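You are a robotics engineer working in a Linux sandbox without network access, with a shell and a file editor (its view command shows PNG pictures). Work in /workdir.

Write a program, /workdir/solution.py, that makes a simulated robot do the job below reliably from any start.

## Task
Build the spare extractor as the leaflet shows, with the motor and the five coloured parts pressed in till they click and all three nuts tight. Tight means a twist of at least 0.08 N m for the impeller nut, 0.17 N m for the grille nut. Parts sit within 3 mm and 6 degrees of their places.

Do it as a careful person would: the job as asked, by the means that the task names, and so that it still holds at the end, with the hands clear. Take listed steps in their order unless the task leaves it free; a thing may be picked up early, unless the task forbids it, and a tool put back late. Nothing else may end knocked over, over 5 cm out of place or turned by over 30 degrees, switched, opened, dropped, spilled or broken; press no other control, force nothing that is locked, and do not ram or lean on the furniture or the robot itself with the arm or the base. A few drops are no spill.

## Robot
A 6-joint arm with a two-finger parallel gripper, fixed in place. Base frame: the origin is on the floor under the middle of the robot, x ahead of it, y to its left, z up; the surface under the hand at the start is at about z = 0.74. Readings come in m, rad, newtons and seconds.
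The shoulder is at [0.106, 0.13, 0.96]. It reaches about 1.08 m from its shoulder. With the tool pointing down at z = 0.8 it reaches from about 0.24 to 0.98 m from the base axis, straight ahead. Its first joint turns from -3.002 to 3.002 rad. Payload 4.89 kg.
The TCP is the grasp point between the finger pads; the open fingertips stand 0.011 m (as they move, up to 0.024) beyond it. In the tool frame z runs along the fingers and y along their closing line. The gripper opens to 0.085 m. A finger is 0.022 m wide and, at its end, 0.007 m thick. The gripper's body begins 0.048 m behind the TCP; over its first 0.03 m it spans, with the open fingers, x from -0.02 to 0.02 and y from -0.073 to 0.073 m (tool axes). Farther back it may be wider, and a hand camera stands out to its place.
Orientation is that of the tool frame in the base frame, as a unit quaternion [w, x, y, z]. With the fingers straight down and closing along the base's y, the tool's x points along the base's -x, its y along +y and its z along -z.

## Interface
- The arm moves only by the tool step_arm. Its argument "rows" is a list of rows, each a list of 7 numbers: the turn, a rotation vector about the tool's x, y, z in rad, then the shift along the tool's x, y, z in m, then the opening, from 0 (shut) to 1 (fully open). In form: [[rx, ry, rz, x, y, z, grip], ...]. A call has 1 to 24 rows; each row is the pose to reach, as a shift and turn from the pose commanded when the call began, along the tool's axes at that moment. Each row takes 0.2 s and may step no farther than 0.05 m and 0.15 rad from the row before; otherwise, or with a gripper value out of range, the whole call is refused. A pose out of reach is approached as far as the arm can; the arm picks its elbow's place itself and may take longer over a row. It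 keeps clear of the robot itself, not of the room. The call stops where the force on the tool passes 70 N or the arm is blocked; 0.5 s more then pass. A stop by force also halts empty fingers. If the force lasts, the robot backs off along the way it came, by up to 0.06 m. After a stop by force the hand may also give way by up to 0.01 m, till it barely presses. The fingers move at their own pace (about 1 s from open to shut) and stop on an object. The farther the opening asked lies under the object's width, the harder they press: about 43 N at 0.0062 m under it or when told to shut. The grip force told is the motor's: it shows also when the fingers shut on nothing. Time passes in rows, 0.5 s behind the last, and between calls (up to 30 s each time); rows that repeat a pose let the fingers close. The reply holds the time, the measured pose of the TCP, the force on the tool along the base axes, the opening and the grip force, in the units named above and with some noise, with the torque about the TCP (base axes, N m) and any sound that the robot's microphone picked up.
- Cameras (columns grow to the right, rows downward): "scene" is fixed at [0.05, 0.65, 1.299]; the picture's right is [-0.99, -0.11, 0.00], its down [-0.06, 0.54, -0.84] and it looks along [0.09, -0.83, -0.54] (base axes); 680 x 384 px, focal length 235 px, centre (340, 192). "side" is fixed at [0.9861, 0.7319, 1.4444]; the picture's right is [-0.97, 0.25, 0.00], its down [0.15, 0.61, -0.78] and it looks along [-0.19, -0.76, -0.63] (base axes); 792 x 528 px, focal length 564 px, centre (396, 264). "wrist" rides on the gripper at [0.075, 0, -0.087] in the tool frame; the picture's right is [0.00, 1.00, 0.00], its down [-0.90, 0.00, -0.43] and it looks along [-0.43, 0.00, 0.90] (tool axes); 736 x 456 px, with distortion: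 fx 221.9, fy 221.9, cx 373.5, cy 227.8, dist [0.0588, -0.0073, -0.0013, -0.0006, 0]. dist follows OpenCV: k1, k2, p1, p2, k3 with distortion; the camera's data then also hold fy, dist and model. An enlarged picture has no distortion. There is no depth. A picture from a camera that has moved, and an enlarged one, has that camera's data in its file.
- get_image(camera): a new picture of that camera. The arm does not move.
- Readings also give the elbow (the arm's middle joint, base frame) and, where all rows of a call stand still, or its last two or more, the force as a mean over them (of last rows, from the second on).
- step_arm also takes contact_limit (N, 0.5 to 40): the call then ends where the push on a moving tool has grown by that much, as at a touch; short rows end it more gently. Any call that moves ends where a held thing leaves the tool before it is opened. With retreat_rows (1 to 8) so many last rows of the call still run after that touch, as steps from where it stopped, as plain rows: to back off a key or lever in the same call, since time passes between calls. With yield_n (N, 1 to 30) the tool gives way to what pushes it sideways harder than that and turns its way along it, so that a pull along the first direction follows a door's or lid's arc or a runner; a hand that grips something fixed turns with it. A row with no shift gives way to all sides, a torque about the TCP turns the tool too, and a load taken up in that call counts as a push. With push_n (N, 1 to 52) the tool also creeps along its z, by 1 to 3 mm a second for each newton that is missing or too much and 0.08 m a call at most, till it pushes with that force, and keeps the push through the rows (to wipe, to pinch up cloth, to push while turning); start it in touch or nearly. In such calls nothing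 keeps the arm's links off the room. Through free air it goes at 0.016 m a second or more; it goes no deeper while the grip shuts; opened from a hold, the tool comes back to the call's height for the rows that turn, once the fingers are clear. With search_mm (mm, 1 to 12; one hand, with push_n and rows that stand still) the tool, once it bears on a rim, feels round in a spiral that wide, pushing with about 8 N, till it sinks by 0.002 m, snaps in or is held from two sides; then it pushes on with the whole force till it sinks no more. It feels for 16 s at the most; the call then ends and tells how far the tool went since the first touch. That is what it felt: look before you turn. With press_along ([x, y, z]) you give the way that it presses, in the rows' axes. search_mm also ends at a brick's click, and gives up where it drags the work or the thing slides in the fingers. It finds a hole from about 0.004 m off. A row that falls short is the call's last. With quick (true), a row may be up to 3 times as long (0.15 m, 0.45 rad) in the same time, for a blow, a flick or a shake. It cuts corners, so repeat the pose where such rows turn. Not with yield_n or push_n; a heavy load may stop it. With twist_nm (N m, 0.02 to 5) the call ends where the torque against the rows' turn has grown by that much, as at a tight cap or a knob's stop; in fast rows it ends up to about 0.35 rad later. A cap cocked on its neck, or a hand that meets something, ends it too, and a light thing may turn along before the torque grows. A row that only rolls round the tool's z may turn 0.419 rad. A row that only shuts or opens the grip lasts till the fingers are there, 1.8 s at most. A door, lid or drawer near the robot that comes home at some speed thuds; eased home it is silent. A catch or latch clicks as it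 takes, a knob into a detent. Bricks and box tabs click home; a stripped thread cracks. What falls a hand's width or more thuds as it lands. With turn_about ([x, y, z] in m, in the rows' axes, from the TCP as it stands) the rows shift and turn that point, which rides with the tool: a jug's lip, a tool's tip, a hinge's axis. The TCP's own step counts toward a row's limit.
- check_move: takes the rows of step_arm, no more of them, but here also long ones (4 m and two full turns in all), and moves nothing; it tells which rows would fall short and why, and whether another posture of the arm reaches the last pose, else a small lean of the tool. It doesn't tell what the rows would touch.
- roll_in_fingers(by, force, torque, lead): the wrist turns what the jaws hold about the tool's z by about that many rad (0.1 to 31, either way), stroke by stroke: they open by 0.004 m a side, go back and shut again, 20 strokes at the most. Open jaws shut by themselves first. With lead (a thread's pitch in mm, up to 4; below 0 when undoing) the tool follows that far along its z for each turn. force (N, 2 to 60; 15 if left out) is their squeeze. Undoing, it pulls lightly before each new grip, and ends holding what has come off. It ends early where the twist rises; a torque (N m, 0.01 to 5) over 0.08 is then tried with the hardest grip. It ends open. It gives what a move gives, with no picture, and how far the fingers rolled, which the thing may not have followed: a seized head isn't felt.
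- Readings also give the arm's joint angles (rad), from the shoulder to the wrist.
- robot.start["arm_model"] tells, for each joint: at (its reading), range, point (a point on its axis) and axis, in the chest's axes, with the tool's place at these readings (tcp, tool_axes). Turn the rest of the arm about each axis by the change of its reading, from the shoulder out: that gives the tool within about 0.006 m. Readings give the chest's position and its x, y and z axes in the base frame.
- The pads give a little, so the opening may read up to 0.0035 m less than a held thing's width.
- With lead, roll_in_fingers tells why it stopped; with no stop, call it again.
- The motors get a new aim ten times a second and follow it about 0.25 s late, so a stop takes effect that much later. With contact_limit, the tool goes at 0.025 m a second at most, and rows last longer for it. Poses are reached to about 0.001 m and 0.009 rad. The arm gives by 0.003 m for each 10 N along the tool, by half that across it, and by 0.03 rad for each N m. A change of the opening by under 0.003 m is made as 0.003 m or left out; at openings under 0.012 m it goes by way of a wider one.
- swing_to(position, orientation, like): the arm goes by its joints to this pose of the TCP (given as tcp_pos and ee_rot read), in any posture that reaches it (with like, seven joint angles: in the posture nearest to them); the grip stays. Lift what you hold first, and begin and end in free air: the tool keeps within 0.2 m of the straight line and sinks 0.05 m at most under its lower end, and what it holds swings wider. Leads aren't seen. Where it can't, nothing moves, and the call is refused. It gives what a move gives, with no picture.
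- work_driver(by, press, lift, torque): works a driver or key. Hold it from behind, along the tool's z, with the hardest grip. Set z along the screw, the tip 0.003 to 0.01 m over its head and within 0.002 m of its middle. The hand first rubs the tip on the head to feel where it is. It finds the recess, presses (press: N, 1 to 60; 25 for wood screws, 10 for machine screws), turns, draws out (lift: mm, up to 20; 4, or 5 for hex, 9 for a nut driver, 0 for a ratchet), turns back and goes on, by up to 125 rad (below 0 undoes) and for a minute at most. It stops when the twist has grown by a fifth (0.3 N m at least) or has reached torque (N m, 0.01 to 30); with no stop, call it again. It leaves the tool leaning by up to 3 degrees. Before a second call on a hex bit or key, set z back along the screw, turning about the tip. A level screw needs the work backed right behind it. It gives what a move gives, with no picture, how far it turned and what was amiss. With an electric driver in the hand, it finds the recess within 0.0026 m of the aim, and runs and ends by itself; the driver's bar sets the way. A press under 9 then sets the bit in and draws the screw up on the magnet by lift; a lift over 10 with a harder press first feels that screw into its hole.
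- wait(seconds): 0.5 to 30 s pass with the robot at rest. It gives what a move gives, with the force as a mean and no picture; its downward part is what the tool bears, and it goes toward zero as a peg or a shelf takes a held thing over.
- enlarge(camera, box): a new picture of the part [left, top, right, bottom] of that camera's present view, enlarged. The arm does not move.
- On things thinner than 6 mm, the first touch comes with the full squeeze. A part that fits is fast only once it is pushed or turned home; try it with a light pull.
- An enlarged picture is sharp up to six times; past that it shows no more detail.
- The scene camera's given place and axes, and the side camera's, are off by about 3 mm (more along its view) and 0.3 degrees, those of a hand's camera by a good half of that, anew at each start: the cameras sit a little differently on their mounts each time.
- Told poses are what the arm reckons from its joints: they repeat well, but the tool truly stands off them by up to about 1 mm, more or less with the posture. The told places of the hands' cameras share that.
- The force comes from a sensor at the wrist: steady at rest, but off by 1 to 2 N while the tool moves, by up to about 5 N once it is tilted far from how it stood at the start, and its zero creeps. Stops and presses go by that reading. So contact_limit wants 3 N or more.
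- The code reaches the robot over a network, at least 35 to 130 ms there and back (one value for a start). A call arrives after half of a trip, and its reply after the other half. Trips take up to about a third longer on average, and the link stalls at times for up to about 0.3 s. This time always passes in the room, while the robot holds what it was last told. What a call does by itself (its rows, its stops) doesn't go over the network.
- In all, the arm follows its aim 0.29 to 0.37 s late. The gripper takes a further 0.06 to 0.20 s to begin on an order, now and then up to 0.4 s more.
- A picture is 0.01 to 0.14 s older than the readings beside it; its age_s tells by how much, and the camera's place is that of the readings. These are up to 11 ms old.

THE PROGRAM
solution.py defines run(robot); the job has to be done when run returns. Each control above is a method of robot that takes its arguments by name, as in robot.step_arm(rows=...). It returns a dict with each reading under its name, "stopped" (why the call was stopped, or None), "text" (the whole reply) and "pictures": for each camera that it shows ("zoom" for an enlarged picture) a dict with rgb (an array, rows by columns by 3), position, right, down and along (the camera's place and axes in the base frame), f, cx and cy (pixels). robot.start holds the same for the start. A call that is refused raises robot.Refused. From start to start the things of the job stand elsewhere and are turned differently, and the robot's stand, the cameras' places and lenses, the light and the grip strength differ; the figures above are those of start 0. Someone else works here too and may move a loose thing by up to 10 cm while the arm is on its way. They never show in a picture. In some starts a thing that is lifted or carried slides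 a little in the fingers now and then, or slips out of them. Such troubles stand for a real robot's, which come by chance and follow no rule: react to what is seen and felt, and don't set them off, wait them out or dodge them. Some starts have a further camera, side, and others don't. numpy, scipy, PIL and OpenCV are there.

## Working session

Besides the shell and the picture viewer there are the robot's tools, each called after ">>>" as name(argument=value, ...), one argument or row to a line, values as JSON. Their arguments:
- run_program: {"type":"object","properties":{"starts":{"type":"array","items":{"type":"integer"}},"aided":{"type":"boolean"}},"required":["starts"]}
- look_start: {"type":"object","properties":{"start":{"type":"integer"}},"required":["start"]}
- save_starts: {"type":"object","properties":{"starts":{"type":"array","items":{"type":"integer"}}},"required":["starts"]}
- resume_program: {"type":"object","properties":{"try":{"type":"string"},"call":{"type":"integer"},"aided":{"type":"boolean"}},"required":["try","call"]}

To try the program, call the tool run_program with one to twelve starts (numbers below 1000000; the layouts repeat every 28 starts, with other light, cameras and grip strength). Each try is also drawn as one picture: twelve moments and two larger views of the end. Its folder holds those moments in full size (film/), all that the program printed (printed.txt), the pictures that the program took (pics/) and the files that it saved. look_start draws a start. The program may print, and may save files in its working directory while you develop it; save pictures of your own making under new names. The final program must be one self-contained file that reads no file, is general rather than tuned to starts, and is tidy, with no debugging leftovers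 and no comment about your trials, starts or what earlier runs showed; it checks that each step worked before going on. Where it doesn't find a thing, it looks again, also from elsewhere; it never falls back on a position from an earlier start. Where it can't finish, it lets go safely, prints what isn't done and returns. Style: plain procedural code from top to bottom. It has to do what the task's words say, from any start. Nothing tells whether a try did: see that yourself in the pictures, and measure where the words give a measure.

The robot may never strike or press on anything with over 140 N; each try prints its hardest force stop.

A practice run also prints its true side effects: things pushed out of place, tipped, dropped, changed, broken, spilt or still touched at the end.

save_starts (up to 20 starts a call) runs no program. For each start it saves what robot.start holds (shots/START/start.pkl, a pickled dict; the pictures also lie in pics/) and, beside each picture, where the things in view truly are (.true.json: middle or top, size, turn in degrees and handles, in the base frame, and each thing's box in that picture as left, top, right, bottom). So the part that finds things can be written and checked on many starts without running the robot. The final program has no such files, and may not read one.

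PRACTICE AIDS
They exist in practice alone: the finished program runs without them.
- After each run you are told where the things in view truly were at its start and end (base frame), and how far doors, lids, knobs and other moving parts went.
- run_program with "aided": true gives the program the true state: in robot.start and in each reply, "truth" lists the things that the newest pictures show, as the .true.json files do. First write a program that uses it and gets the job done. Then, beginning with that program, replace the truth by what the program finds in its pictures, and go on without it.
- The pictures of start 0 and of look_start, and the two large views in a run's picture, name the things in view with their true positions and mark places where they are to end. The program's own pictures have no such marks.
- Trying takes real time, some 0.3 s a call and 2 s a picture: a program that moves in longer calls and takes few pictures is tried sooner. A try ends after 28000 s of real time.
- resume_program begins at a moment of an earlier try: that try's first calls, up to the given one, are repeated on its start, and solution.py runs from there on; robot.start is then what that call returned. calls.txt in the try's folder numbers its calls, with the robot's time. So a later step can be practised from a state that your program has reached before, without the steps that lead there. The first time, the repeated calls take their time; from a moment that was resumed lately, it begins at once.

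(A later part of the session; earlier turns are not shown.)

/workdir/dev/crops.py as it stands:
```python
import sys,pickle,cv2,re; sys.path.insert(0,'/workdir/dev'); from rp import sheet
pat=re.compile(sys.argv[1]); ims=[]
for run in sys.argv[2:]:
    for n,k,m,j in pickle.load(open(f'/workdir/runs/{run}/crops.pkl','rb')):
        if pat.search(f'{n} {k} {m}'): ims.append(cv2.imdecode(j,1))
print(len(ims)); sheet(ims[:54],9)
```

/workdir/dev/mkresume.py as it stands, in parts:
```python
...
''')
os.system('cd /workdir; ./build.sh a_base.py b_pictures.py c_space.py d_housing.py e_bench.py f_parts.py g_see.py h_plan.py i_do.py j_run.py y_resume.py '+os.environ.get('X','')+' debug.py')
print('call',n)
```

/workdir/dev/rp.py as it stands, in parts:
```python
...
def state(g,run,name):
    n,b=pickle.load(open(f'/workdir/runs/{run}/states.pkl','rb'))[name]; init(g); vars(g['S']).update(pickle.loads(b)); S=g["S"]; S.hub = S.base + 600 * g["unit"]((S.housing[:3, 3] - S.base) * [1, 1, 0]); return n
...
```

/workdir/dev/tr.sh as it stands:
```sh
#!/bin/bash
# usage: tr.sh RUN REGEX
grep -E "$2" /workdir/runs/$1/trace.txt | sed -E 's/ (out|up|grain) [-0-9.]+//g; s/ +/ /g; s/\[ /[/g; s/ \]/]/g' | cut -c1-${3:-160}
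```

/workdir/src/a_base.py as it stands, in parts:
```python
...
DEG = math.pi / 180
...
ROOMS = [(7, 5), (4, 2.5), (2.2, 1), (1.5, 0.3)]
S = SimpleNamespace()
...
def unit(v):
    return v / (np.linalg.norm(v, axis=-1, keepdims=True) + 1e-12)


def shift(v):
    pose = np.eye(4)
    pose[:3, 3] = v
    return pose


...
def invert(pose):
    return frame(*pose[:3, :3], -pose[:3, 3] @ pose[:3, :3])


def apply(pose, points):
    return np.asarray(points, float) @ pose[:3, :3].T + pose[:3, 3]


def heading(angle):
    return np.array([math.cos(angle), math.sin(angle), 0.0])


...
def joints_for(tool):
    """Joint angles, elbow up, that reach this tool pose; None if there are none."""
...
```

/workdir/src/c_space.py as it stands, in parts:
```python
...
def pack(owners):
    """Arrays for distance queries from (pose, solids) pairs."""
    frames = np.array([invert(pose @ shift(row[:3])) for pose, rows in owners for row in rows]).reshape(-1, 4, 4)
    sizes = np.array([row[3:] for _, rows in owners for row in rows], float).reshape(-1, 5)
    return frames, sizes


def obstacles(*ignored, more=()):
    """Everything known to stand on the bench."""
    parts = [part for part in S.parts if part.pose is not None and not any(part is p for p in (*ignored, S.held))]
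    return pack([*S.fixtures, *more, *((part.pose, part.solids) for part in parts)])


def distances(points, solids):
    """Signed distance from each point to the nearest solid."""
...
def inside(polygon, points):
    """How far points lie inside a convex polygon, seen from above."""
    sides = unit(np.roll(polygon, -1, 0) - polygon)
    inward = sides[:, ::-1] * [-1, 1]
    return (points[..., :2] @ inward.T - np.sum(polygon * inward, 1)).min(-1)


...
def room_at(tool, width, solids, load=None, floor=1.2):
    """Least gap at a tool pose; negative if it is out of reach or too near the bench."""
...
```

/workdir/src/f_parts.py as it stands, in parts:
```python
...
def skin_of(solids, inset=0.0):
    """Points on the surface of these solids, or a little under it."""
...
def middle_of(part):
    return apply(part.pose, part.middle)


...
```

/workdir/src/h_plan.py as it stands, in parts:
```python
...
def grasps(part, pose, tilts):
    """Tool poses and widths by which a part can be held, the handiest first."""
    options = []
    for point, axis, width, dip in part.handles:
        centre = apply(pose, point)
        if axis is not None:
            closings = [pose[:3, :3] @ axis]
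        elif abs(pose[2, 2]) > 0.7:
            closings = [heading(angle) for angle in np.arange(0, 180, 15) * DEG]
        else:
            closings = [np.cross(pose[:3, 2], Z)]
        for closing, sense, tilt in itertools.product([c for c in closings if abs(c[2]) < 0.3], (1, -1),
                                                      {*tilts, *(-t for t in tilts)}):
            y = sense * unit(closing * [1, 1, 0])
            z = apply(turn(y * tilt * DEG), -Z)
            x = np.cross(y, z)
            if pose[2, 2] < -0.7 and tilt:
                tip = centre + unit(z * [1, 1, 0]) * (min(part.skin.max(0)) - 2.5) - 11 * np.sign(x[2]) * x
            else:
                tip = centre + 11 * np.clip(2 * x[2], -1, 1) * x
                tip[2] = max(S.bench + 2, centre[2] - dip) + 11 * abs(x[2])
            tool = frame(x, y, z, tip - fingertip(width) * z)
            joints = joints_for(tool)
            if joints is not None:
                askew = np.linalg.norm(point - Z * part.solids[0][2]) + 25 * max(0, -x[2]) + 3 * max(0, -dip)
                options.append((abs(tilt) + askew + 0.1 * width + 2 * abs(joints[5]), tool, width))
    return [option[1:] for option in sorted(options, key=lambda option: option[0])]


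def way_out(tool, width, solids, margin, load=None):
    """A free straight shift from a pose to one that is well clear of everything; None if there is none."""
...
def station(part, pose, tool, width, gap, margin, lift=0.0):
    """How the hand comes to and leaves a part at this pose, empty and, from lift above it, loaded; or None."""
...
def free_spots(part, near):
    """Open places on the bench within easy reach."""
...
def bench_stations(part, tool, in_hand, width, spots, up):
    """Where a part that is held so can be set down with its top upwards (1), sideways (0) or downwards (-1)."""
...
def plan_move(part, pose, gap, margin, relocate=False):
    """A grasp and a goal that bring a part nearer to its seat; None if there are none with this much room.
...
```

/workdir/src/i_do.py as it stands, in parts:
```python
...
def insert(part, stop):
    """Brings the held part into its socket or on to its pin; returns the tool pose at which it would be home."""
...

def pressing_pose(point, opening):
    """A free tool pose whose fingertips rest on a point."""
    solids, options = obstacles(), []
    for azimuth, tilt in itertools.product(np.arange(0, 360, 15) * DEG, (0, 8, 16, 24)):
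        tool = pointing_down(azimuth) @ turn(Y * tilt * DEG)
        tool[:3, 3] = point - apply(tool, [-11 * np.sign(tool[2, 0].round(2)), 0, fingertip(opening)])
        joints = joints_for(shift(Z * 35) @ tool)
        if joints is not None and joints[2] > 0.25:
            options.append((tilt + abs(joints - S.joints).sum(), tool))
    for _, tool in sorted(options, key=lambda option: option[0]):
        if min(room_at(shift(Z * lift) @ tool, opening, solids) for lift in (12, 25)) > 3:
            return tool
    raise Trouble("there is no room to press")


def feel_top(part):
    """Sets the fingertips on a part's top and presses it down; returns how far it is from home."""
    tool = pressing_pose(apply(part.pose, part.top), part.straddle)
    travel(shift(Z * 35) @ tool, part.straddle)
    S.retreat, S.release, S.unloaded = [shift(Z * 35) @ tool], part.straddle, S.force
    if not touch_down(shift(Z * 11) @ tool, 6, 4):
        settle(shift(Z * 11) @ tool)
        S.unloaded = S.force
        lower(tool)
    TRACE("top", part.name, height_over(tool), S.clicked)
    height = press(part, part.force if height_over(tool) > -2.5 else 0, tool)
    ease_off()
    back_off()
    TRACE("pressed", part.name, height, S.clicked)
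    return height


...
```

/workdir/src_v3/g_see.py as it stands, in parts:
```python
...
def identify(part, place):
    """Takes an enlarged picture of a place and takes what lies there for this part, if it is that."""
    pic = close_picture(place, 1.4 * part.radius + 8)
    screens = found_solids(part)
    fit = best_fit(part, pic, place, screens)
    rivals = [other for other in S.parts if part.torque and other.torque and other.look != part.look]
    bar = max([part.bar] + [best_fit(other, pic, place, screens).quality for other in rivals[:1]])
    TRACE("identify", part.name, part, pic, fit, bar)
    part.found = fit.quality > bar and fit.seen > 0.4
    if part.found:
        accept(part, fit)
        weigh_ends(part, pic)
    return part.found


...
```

View /tmp/t.png

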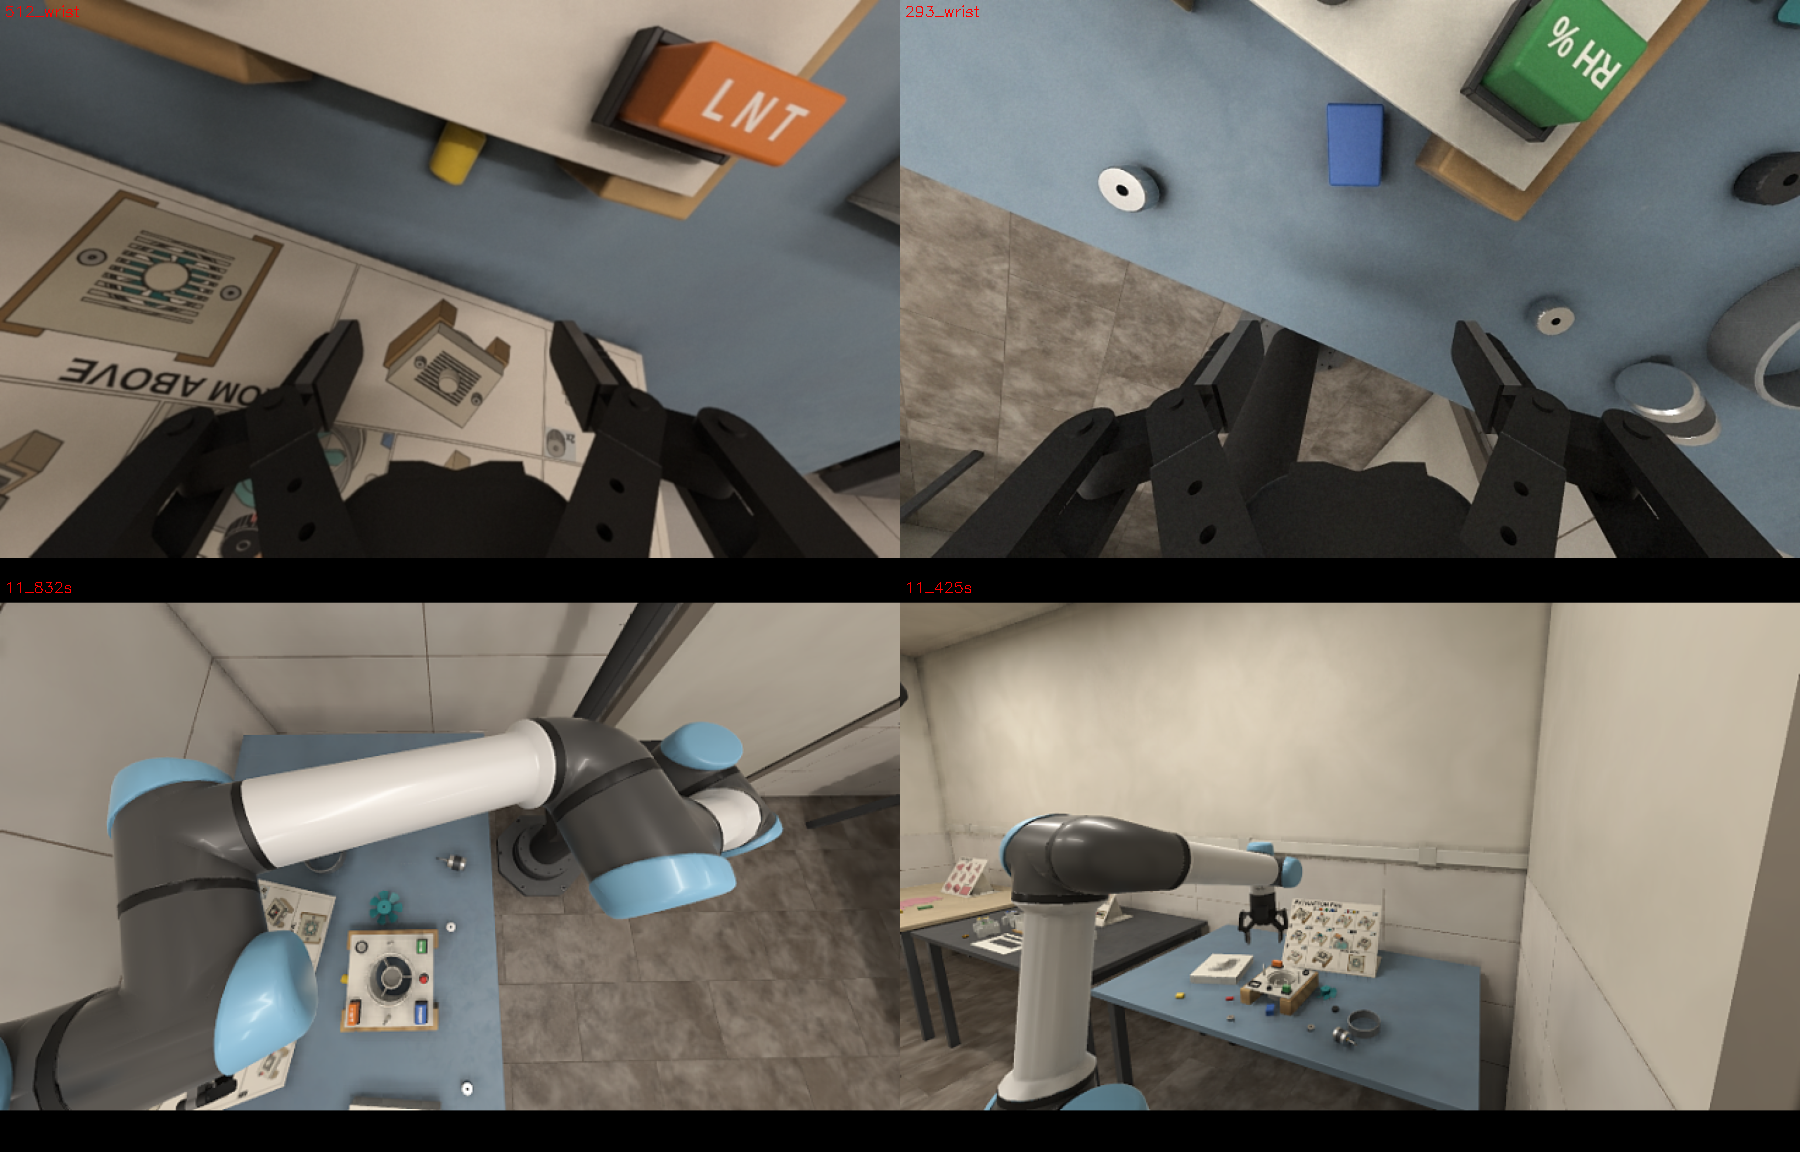

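```bash
cd /workdir; cat > /tmp/a.py <<'E'
import sys; sys.path.insert(0,'/workdir/dev'); from why import *
state('032_start78','capacitor3'); part=[p for p in S.parts if p.name=='capacitor'][0]
others=obstacles(part); wp=obstacles(part,more=[(part.pose,part.solids)])
for tool,width in grasps(part,part.pose,(0,5,10, 15,20, 25, 32, 38, 42, 45, 48, 52, 57)):
    if room_at(tool,width+3,others)>0.3:
        load=apply(invert(tool)@part.pose,part.skin)
        print(round(room_at(tool,width+3,others),1),round(math.degrees(math.acos(-tool[2,2]))),apply(invert(S.housing),tool[:3,3]),joints_for(tool),way_out(tool,width+3,wp,.3),way_out(tool,width,others,.3,load))
        print('  up',[round(room_at(shift(Z*l)@tool,width+3,wp),1) for l in range(0,130,10)])
        print('  back',[round(room_at(shift(-tool[:3,2]*l)@tool,width+3,wp),1) for l in range(0,130,10)])
E
python /tmp/a.py; ls dev
```

```text
1.4 5 [ -6.46 118.34 -31.47] [-1.2   1.2   0.61  1.74  1.52  0.59] [ 0.  0. 68.] [ 0.  0. 76.]
  up [1.4, 0.6, 6.1, 7.0, 6.1, 6.6, 8.8, 17.2, 26.7, 34.9, 38.7, 44.4, 51.5]
  back [1.4, 1.4, 7.1, 9.5, 9.5, 10.9, 13.0, 20.0, 28.9, 38.3, 46.0, 51.5, 58.3]
2.9 10 [ -6.42 118.55 -30.79] [-1.22  1.28  0.45  1.58  1.48  0.57] [ 0.  0. 68.] [ 0.  0. 76.]
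  up [1.7, 2.1, 7.7, 6.3, 5.3, 4.9, 9.2, 18.4, 28.2, 33.9, 38.2, 44.5, 51.9]
  back [1.7, 2.7, 8.2, 11.4, 12.1, 13.4, 16.6, 23.7, -1.0, -1.0, -1.0, -1.0, -1.0]
1.4 5 [ -6.46 118.34 -31.47] [-1.2   1.2   0.61  1.74  1.52 -2.55] [ 0.  0. 68.] [ 0.  0. 76.]
  up [1.4, 0.6, 6.1, 7.0, 6.1, 6.6, 8.8, 17.2, 26.7, 34.9, 38.7, 44.4, 51.5]
  back [1.4, 1.4, 7.1, 9.5, 9.5, 10.9, 13.0, 20.0, 28.9, 38.3, 46.0, 51.5, 58.3]
5.0 15 [ -6.35 118.83 -30.3 ] [-1.23  1.4   0.18  1.36  1.43  0.55] None None
  up [1.7, 2.1, 7.7, -1.0, -1.0, -1.0, -1.0, -1.0, -1.0, -1.0, -1.0, -1.0, -1.0]
  back [1.7, -1.0, -1.0, -1.0, -1.0, -1.0, -1.0, -1.0, -1.0, -1.0, -1.0, -1.0, -1.0]
2.9 10 [ -6.42 118.55 -30.79] [-1.22  1.28  0.45  1.58  1.48 -2.57] [ 0.  0. 68.] [ 0.  0. 76.]
  up [1.7, 2.1, 7.7, 6.3, 5.3, 4.9, 9.2, 18.4, 28.2, 33.9, 38.2, 44.5, 51.9]
  back [1.7, 2.7, 8.2, 11.4, 12.1, 13.4, 16.6, 23.7, -1.0, -1.0, -1.0, -1.0, -1.0]
1.3 15 [ -6.35 118.83 -30.3 ] [-1.23  1.4   0.18  1.36  1.43 -2.59] None None
  up [1.3, 2.1, 7.7, -1.0, -1.0, -1.0, -1.0, -1.0, -1.0, -1.0, -1.0, -1.0, -1.0]
  back [1.3, -1.0, -1.0, -1.0, -1.0, -1.0, -1.0, -1.0, -1.0, -1.0, -1.0, -1.0, -1.0]
P0.pkl
a.png
b.png
calls.py
crops.py
drops.py
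dump_hand.py
ed.py
exp1.py
fit0.py
hand3.py
hand4.py
heights.py
housings.pkl
inhand.py
lay.py
lib0.py
m_scene_0.png
m_scene_18.png
m_scene_27.png
m_scene_9.png
m_side_0.png
m_side_18.png
m_side_27.png
m_side_9.png
m_wrist_0.png
m_wrist_18.png
m_wrist_27.png
m_wrist_9.png
mc.py
mkresume.py
mont.py
moved.py
overlay.py
picks.py
picks2.py
plan_test.py
probe.py
probe2.py
rp.py
show.sh
slides.py
t.py
t2.py
tile.py
tilts.py
tr.sh
truth.py
where.py
why.py
```

```bash
cd /workdir; sed -i "s/s+='FAIL'; part.pose=None; break/s+='FAIL'; part.pose=None; part.found=False; break/" dev/plan_all.py; time python dev/plan_all.py 4
```

```text
28 []
029_start63 7 0 00 000 00 00 00 FAIL 0 0 0 0 0 0 5
029_start63 7 1 00 00 00 00 00 FAIL 0 0 0 0 0 0 5
029_start63 7 2 00 000 00 00 000 FAIL 0 0 00 0 0 0 5
029_start63 7 3 00 00 00 00 00 FAIL 0 0 00 0 0 0 5
027_start36 8 0 00 000 00 100 000 00 0  0 0 0 0 2
027_start36 8 1 000 000 00 100 000 00 0  0 0 0 0 2
027_start36 8 2 00 000 00 10 000 00 0  0 0 0 0 1
027_start36 8 3 000 000 00 10 000 00 0  0 0 0 0 2
029_start65 9 0 000 00 00 00 000 100 0 0 0 00 00 0 2
029_start65 9 1 00 000 00 00 000 100 0 0 0 00 00 0 2
029_start65 9 2 000 00 00 00 000 100 0 0 0 00 00 0 2
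029_start65 9 3 00 000 00 00 000 100 0 0 0 00 00 0 2
029_start69 13 0 000 00 000 00 100 000 0 0 0 0 0 0 2
029_start69 13 1 000 000 000 00 200 000 0 0 0 0 0 0 2
029_start69 13 2 000 00 000 00 100 000 0 0 0 0 0 0 2
029_start69 13 3 000 000 000 00 100 000 0 0 0 0 0 0 2
029_start71 15 0 00 000 000 00 100 00 0 0 0 0 0 0 2
029_start71 15 1 000 00 000 000 100 00 0 0 0 0 0 0 2
029_start71 15 2 00 000 000 000 100 00 0 0 0 0 0 0 2
029_start71 15 3 000 00 000 000 100 00 0 0 0 0 0 0 2
032_start76 20 0 00 00 000 000 000 00 0 0 0 0 0 10 3
032_start76 20 1 000 00 000 000 000 00 0 0 0 0 0 10 3
032_start76 20 3 000 00 000 000 000 00 0 0 0 0 0 10 3
032_start77 21 0 000 00 00 000 000 000 0 0 0 00 FAIL 0 25
032_start77 21 1 000 000 00 00 000 000 0 0 0 00 FAIL 0 25
032_start77 21 2 000 00 00 00 000 000 0 0 0 00 FAIL 0 23
032_start77 21 3 000 000 00 00 000 000 0 0 0 00 FAIL 0 24
032_start78 22 0 000 300 00 000 000 00 0 0 0 0 0 0 3
032_start78 22 1 000 FAIL 000 000 000 00 0 0 0 0 0 0 3
032_start78 22 2 000 300 000 00 000 00 0 0 0 0 0 0 2
032_start78 22 3 000 FAIL 00 00 100 00 0 0 0 0 0 0 3
032_start80 24 0 000 000 200 000 00 00 0 0 0 0 0 0 2
032_start80 24 1 000 00 300 00 00 00 0 0 0 0 0 0 2
032_start80 24 2 000 000 300 00 00 00 0 0 0 0 0 0 3
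032_start80 24 3 000 00 200 00 00 00 0 0 0 0 0 0 2
real	2m36.384s
user	5m8.462s
sys	0m1.560s
```

```bash
cd /workdir; cat > /tmp/a.py <<'E'
import sys; sys.path.insert(0,'/workdir/dev'); from plan_all import *
for run,nm in (('029_start63','motor'),('032_start77','first grille nut'),('032_start78','humidity sensor'),('032_start80','timer')):
    fresh(run,'terminal block0'); part=[p for p in S.parts if p.name==nm][0]
    loc=invert(S.housing)@part.pose; print(run,middle_of(part),apply(loc,part.middle),'axes',loc[:3,:3].T.round(2).tolist(),'r',np.linalg.norm((middle_of(part)-S.base)[:2]),'base',apply(invert(S.housing),S.base), part.found)
E
python /tmp/a.py; dev/tr.sh 029_start63 'identify motor|move motor' 120; dev/tr.sh 032_start77 'identify (first|second)' 120;  dev/tr.sh 032_start78 'move hum|grip hum' 120
```

```text
029_start63 [668.89  52.31 760.17] [  97.64 -111.25  -39.05] axes [[-1.0, 0.09, -0.0], [-0.0, 0.0, 1.0], [0.09, 1.0, -0.0]] r 611.0301617441552 base [ 148.77 -720.14  160.78] True
032_start77 [971.95  63.07 747.72] [-231.79  -88.07  -52.  ] axes [[-0.7, 0.71, 0.0], [-0.71, -0.7, -0.0], [0.0, -0.0, 1.0]] r 914.2242823515787 base [ 458.73 -687.23  160.28] True
032_start78 [ 537.58 -525.    749.52] [ -37.74 -105.61  -50.  ] axes [[0.38, -0.93, -0.0], [-0.0, -0.0, 1.0], [-0.93, -0.38, -0.0]] r 709.7166126328718 base [ 441.38 -629.2   160.48] True
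032_start80 [385.27 556.1  751.22] [  28.96 -113.83  -48.  ] axes [[-0.48, 0.88, 0.0], [0.0, -0.0, 1.0], [0.88, 0.48, 0.0]] r 644.1929334213869 base [ 193.9  -736.55  160.98] True
40 identify motor q 0.38 sup 0.49 like 0.86 seen 0.73 err [-35.89 3.69 -0.17] 0.30
379 identify motor q 0.45 sup 0.60 like 0.94 seen 1.00 err [-0.54 0.88 -0.17] 0.30
379 move motor 0.00 -1.00 40 54 None [0. 0. 32.] [0. 0. 32.]
403 identify motor q 0.50 sup 0.58 like 0.94 seen 0.93 err [-0.36 0. -0.17] 0.30
403 move motor 0.00 -0.71 40 54 None [0. 0. 32.] [0. 0. 32.]
429 identify motor q 0.58 sup 0.66 like 1.00 seen 1.00 err [-0.25 -0.19 -0.22] 0.30
429 move motor 0.00 -1.00 40 54 (0, 0, -39) [0. 0. 32.] [0. 0. 32.]
32 identify first grille nut q 0.91 sup 0.92 like 1.00 seen 1.00 err [0.05 -0.07 -0.72] 0.50
33 identify second grille nut q 0.90 sup 0.90 like 1.00 seen 1.00 err [0.07 -0.05 -0.72] 0.50
163 move humidity sensor 1.40 -0.91 26.00 30.40 None [-8.34 20.33 47.13] [0. 0. 24.]
172 grip humidity sensor 26.00 26.00 [0.4 -1. 0.8]
186 move humidity sensor 1.40 -0.71 26.00 40.00 None [0. 0. 32.] [0. 0. 24.]
195 grip humidity sensor 26.00 26.00 [0.6 -1.9 1.]
210 move humidity sensor 1.40 -1.00 18.00 32.00 (68, -70, 0) [0. 0. 32.] [0. 0. 24.]
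222 grip humidity sensor 18.00 18.00 [1. 0.8 0.3]
230 move humidity sensor 1.40 -0.94 26.00 40.00 (68, -70, 0) [7.33 14.69 45.11] [0. 0. 24.]
236 grip humidity sensor 26.00 26.00 [1. -1.2 0.7]
```

```bash
cd /workdir; cat > /tmp/e.py <<'E'
import sys; sys.path.insert(0,'/workdir/dev'); from ed import sub
sub('h_plan.py','''            if joints is not None:
                askew''','''            if joints is not None and joints_for(shift(25 * Z + 15 * unit((S.base - tip) * [1, 1, 0])) @ tool) is not None:
                askew''')
sub('h_plan.py','''    top = np.r_[middle_of(part)[:2], skin[:, 2].max()]
''','''    top, inset = np.r_[apply(part.pose, Z * part.solids[0][2])[:2], skin[:, 2].max()], 2 + 0.08 * part.radius
''')
sub('h_plan.py','''distances((point - 12 * Z)[None], body)[0] < -11:''','''distances((point - inset * Z)[None], body)[0] < -0.9 * inset:''')
sub('h_plan.py','''> min(8, distances(skin, others).min())''','''> min(8, distances(skin, others).min() - 1)''')
E
python /tmp/e.py; cat > /tmp/a.py <<'E'
import sys; sys.path.insert(0,'/workdir/dev'); from plan_all import *
for job in [('032_start77',0),('032_start78',1),('032_start78',3),('032_start78',4),('032_start78',5),('032_start76',0)]: print(one(job))
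for run,k,nm in (('032_start77','grille3','grille'),('032_start78','humidity sensor0','humidity sensor'),('032_start78','capacitor3','capacitor'),('032_start80','timer3','timer')):
    fresh(run,k); part=[p for p in S.parts if p.name==nm][0]; t=time.time()
    try: tool,way=plan_drag(part); print(run,nm,way,tool[:3,2],tool[:3,3]-middle_of(part),joints_for(tool),time.time()-t)
    except Trouble as e: print(run,e,time.time()-t)
E
python /tmp/a.py
```

```text
('032_start77', 21, 0, '000 00 00 000 000 000 0 0 0 00 FAIL 0', 24)
('032_start78', 22, 1, '000 FAIL 000 000 000 00 0 0 0 0 0 0', 3)
('032_start78', 22, 3, '000 FAIL 00 00 100 00 0 0 0 0 0 0', 3)
('032_start78', 22, 4, '000 FAIL 00 000 000 00 0 0 0 0 0 0', 3)
('032_start78', 22, 5, '000 300 00 00 000 00 0 0 0 0 0 0', 2)
('032_start76', 20, 0, '00 00 000 000 000 00 0 0 0 0 0 10', 3)
032_start77 grille [-92.11  91.73   0.  ] [ 0.68  0.18 -0.71] [-83.77  72.48  31.02] [-0.23  1.46  0.39  2.57  1.23  2.78] 0.6055686473846436
032_start78 there is no room to take the humidity sensor 0.5379800796508789
032_start78 there is no room to take the capacitor 0.18086862564086914
032_start80 timer [-20.21 -34.52   0.  ] [ 0.  0. -1.] [ -7.58 -12.94  34.68] [0.83 0.61 1.76 2.37 1.57 2.66] 0.19515562057495117
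```

```bash
cd /workdir; cat > /tmp/a.py <<'E'
import sys; sys.path.insert(0,'/workdir/dev'); from plan_all import *
fresh('032_start77','grille3'); part=S.parts[10]; S.parts[9].pose=S.housing
print(middle_of(part),apply(invert(S.housing),middle_of(part)))
others=obstacles(part); n=0
for tool,width in grasps(part,part.pose,part.handles,(0, 5, 10, 15, 20, 25, 32, 38, 42, 45, 48, 52, 57))[::12]:
    S.patience=400
    st=station(part,part.pose,tool,width,7,5); S.patience=400
    g=next(bench_stations(part,tool,invert(tool)@part.pose,width,free_spots(part,part.pose[:3,3]),1),None)
    print(round(math.degrees(math.acos(-tool[2,2]))),round(room_at(tool,width+14,others),1),bool(st),bool(g),400-S.patience, g and bool(plan_move(part,g.pose,7,5)), g and g.pose[:3,3]); n+=1
    if n>14: break
fresh('032_start78','humidity sensor0'); part=S.parts[1]
body, others = pack([(part.pose, part.solids[:1])]), obstacles(part)
skin = apply(part.pose, skin_of(part.solids[:1]))
top, inset = np.r_[apply(part.pose, Z * part.solids[0][2])[:2], skin[:, 2].max()], 2 + 0.08 * part.radius
inward = math.atan2(*(S.base - top)[1::-1])
for angle in (0, 20, -20, 40, -40, 60, -60, 90, -90):
        direction = heading(inward + angle * DEG); way, point = 40 * direction, top
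        while distances((point - inset * Z)[None], body)[0] < -0.9*inset: point = point + direction
        passed = np.vstack([skin + share * way for share in np.linspace(0.2, 1, 5)]); tool=pressing_pose(point,0)
        print(angle,apply(invert(S.housing),point),distances(passed, others).min().round(1),distances(skin, others).min().round(1), tool is not None and [round(room_at(shift(share * way) @ tool, 0, others),1) for share in np.linspace(0, 1, 8)])
E
python /tmp/a.py
```

```text
[971.95  63.07 747.72] [-231.79  -88.07  -52.  ]
0 7.0 False True 1 True [739.9  -20.   740.72]
0 7.0 False True 1 True [739.9  -20.   740.72]
5 7.0 False True 1 True [739.9  -20.   740.72]
5 7.0 False True 1 True [739.9  -20.   740.72]
0 7.0 False True 1 True [739.9  -20.   740.72]
0 7.0 False True 1 True [739.9  -20.   740.72]
10 7.0 False True 1 True [739.9  -20.   740.72]
10 7.0 False True 1 True [739.9  -20.   740.72]
10 7.0 False True 1 True [739.9  -20.   740.72]
5 7.0 False True 1 True [739.9  -20.   740.72]
5 7.0 False True 1 True [739.9  -20.   740.72]
5 7.0 False True 1 True [739.9  -20.   740.72]
15 7.0 False True 1 True [739.9  -20.   740.72]
20 7.0 False True 1 True [739.9  -20.   740.72]
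15 7.0 False True 1 True [739.9  -20.   740.72]
0 [ -30.31 -113.72  -41.  ] 10.3 4.8 [-0.3, 1.6, 2.1, 3.6, 6.2, 9.4, 13.0, 16.0]
20 [ -26.21 -111.62  -41.  ] 11.9 4.8 [-0.5, -0.2, 0.2, 1.0, 2.1, 2.9, 4.2, 5.9]
-20 [ -33.92 -114.85  -41.  ] 8.2 4.8 [-1.4, 2.0, 3.1, 6.3, 10.4, 14.7, 18.4, 22.6]
40 [ -25.84 -107.18  -41.  ] 12.8 4.8 [-3.9, -3.7, -3.4, -2.9, -2.3, -1.7, -1.1, -0.4]
-40 [ -37.27 -116.6   -41.  ] 5.8 4.8 [-0.7, 2.2, 4.5, 8.6, 13.4, 17.4, 21.8, 26.0]
60 [ -27.   -103.23  -41.  ] 12.6 4.8 [-3.9, -3.9, -3.9, -3.9, -4.1, -4.2, -5.5, -6.6]
-60 [ -41.66 -118.    -41.  ] 3.4 4.8 [0.7, 2.4, 5.0, 7.4, 9.4, 12.9, 17.1, 21.3]
90 [-29.62 -98.18 -41.  ] 10.5 4.8 False
-90 [ -45.85 -113.03  -41.  ] 0.1 4.8 [-5.1, -1.5, 1.7, 2.4, 4.1, 5.6, 6.6, 8.5]
```

```bash
cd /workdir; cat > /tmp/a.py <<'E'
import sys; sys.path.insert(0,'/workdir/dev'); from plan_all import *
for k in ('terminal block0','grille3'):
    fresh('032_start77',k); print([(middle_of(p),p.found) for p in S.parts[10:]])
E
python /tmp/a.py; dev/tr.sh 032_start77 '^(2[5-9]|3[0-9]) ' 120; python dev/crops.py '^3[0-4] ' 032_start77
```

```text
[(array([971.95,  63.07, 747.72]), True), (array([971.93,  63.05, 747.72]), True)]
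[(array([971.95,  63.07, 747.72]), True), (array([971.93,  63.05, 747.72]), True)]
29 identify capacitor q 0.95 sup 0.95 like 1.00 seen 1.00 err [-0.36 -0.46 -0.51] 0.45
29 chamfer capacitor 45 53 0.10
30 identify grille q 0.81 sup 0.88 like 0.93 seen 0.82 err [0.69 0.24 -1.22] 0.45
31 identify impeller nut q 0.06 sup 0.70 like 0.09 seen 1.00 err [-397.83 -233.93 -1.22] 0.90
32 identify first grille nut q 0.91 sup 0.92 like 1.00 seen 1.00 err [0.05 -0.07 -0.72] 0.50
33 identify second grille nut q 0.90 sup 0.90 like 1.00 seen 1.00 err [0.07 -0.05 -0.72] 0.50
36 identify impeller q 0.91 sup 0.91 like 1.00 seen 1.00 err [1.96 0.68 -0.97] 0.45
37 identify terminal block q 0.89 sup 0.89 like 1.00 seen 1.00 err [0.66 0.57 -0.72] 0.45
37 letter terminal block 0.95 1.00
38 identify pilot lamp q 0.88 sup 0.88 like 1.00 seen 1.00 err [-0.27 -0.93 -0.51] 0.45
38 chamfer pilot lamp 68 68 -0.27
39 identify motor q 0.37 sup 0.51 like 0.85 seen 1.00 err [0.41 -0.1 -0.67] 0.30
4
```

```bash
cd /workdir; cat > /tmp/e.py <<'E'
import sys; sys.path.insert(0,'/workdir/dev'); from ed import sub
sub('h_plan.py','''def pressing_pose(point, opening):
    """A free tool pose whose fingertips rest on a point; None if there is none."""''','''def pressing_poses(point, opening):
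    """Free tool poses whose fingertips rest on a point, the most upright first."""''')
sub('h_plan.py','''> 3:
            return tool
    return None
''','''> 3:
            yield tool
''')
sub('h_plan.py','''        free = min(distances(passed, others).min(), inside(S.top, passed).min()) > min(8, distances(skin, others).min() - 1)
        tool = pressing_pose(point, 0) if free else None
        if tool is None or min(room_at(shift(share * way) @ tool, 0, others) for share in np.linspace(0, 1, 8)) < 2:
            continue
        S.patience = 150
        if plan_move(part, shift(0.8 * way) @ part.pose, *ROOMS[0], relocate=True):
            return tool, way
''','''        if min(distances(passed, others).min(), inside(S.top, passed).min()) < min(8, distances(skin, others).min() - 1):
            continue
        for tool in pressing_poses(point, 0):
            if all(room_at(shift(share * way) @ tool, 0, others) > 1.5 for share in np.linspace(0, 1, 8)):
                S.patience = 150
                if plan_move(part, shift(0.8 * way) @ part.pose, *ROOMS[0], relocate=True):
                    return tool, way
                break
''')
sub('i_do.py','tool = pressing_pose(apply(part.pose, part.top), part.straddle)','tool = next(pressing_poses(apply(part.pose, part.top), part.straddle), None)')
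sub('g_see.py','''    part.found = fit.quality > bar and fit.seen > 0.4
''','''    taken = any(np.linalg.norm(middle_of(other) - apply(fit.pose, part.middle)) < 10
                for other in S.parts if other.found and other is not part and other.look == part.look)
    part.found = fit.quality > bar and fit.seen > 0.4 and not taken
''')
E
python /tmp/e.py; cat > /tmp/a.py <<'E'
import sys; sys.path.insert(0,'/workdir/dev'); from plan_all import *
for job in [('032_start78',k) for k in range(1,9)]+[('032_start80',k) for k in range(4,9)]: print(one(job))
E
python /tmp/a.py; python dev/mkresume.py 032_start77; python dev/mkresume.py 032_start77 grille2
```

```text
('032_start78', 22, 1, '000 D000 000 000 000 00 0 0 0 0 0 0', 3)
('032_start78', 22, 2, '000 300 000 00 000 00 0 0 0 0 0 0', 2)
('032_start78', 22, 3, '000 D000 00 00 100 00 0 0 0 0 0 0', 3)
('032_start78', 22, 4, '000 D000 00 000 000 00 0 0 0 0 0 0', 3)
('032_start78', 22, 5, '000 300 00 00 000 00 0 0 0 0 0 0', 2)
('032_start78', 22, 6, '000 200 000 00 000 00 0 0 0 0 0 0', 2)
('032_start78', 22, 7, '000 200 00 000 000 00 0 0 0 0 0 0', 2)
('032_start78', 22, 8, '000 D000 00 000 000 00 0 0 0 0 0 0', 3)
('032_start80', 24, 4, '000 000 200 000 00 00 0 0 0 0 0 0', 2)
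('032_start80', 24, 5, '000 000 200 00 00 00 0 0 0 0 0 0', 2)
('032_start80', 24, 6, '000 000 300 00 00 00 0 0 0 0 0 0', 2)
('032_start80', 24, 7, '000 00 200 000 00 00 0 0 0 0 0 0', 2)
('032_start80', 24, 8, '000 00 200 000 00 00 0 0 0 0 0 0', 2)
{'terminal block0': 45, 'terminal block1': 70, 'terminal block2': 93, 'humidity sensor0': 136, 'humidity sensor1': 161, 'timer0': 195, 'timer1': 217, 'pilot lamp0': 266, 'pilot lamp1': 292, 'pilot lamp2': 315, 'capacitor0': 355, 'capacitor1': 377, 'capacitor2': 403, 'motor0': 435, 'motor1': 460, 'motor2': 480, 'inlet ring0': 520, 'impeller0': 559, 'impeller nut0': 591, 'grille0': 636, 'grille1': 645, 'grille2': 651, 'grille3': 654, 'grille4': 657, 'grille5': 660, 'grille6': 663, 'grille7': 666, 'grille8': 669, 'grille9': 672}
1903 /workdir/solution.py
call 651
```

```bash
cd /workdir; ls; wc -l src/*.py; cat b.sh build.sh; cat dev/mkresume.py
```

```text
__pycache__
b.sh
build.sh
dev
pics
runs
shots
solution.py
src
src_v1
src_v2
src_v3
start0
   188 src/a_base.py
   165 src/b_pictures.py
   243 src/c_space.py
   144 src/d_housing.py
    52 src/debug.py
    92 src/e_bench.py
   124 src/f_parts.py
   261 src/g_see.py
   219 src/h_plan.py
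   310 src/i_do.py
    90 src/j_run.py
    22 src/x_collect.py
    25 src/x_probe.py
    15 src/y_resume.py
    40 src/z_exp.py
  1990 total
#!/bin/bash
cd /workdir; ./build.sh a_base.py b_pictures.py c_space.py d_housing.py e_bench.py f_parts.py g_see.py h_plan.py i_do.py j_run.py debug.py
#!/bin/bash
# usage: build.sh [final] files...
cd /workdir/src; cat "$@" > /workdir/solution.py; python -m py_compile /workdir/solution.py && wc -l /workdir/solution.py
"""usage: mkresume.py RUN STATE -> builds solution.py that resumes from that saved state; prints call"""
import sys,pickle,base64,zlib,os
st=pickle.load(open(f'/workdir/runs/{sys.argv[1]}/states.pkl','rb'))
if len(sys.argv)<3: print({k:v[0] for k,v in st.items()}); sys.exit()
n,b=st[sys.argv[2]]
open('/workdir/src/y_resume.py','w').write(f'''

import pickle, base64, zlib
def run(robot):
    old = pickle.loads(zlib.decompress(base64.b64decode({base64.b64encode(zlib.compress(b))!r})))
    vars(S).update(old); S.hub = S.base + 600 * unit((S.housing[:3, 3] - S.base) * [1, 1, 0]); S.shunned = []; S.robot, S.hands, S.parts = robot, {{}}, parts_in_order()
    for a, b in zip(S.parts, old["parts"]):
        a.pose, a.found, a.evidence, a.seat, a.in_hand, a.stop, a.tight = b.pose, b.found, b.evidence, b.seat, b.in_hand, getattr(b, "stop", None), getattr(b, "tight", False)
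    note(robot.start); S.camera = wide_picture()
    first = [p.name for p in S.parts].index({sys.argv[2].rstrip("0123456789")!r})
    try:
        for part in S.parts[first:first+{int(sys.argv[3]) if len(sys.argv)>3 else 12}]: install(part)
        print("done")
    except Trouble as t: print(t)
    stand_clear()
''')
os.system('cd /workdir; ./build.sh a_base.py b_pictures.py c_space.py d_housing.py e_bench.py f_parts.py g_see.py h_plan.py i_do.py j_run.py y_resume.py '+os.environ.get('X','')+' debug.py')
print('call',n)
```

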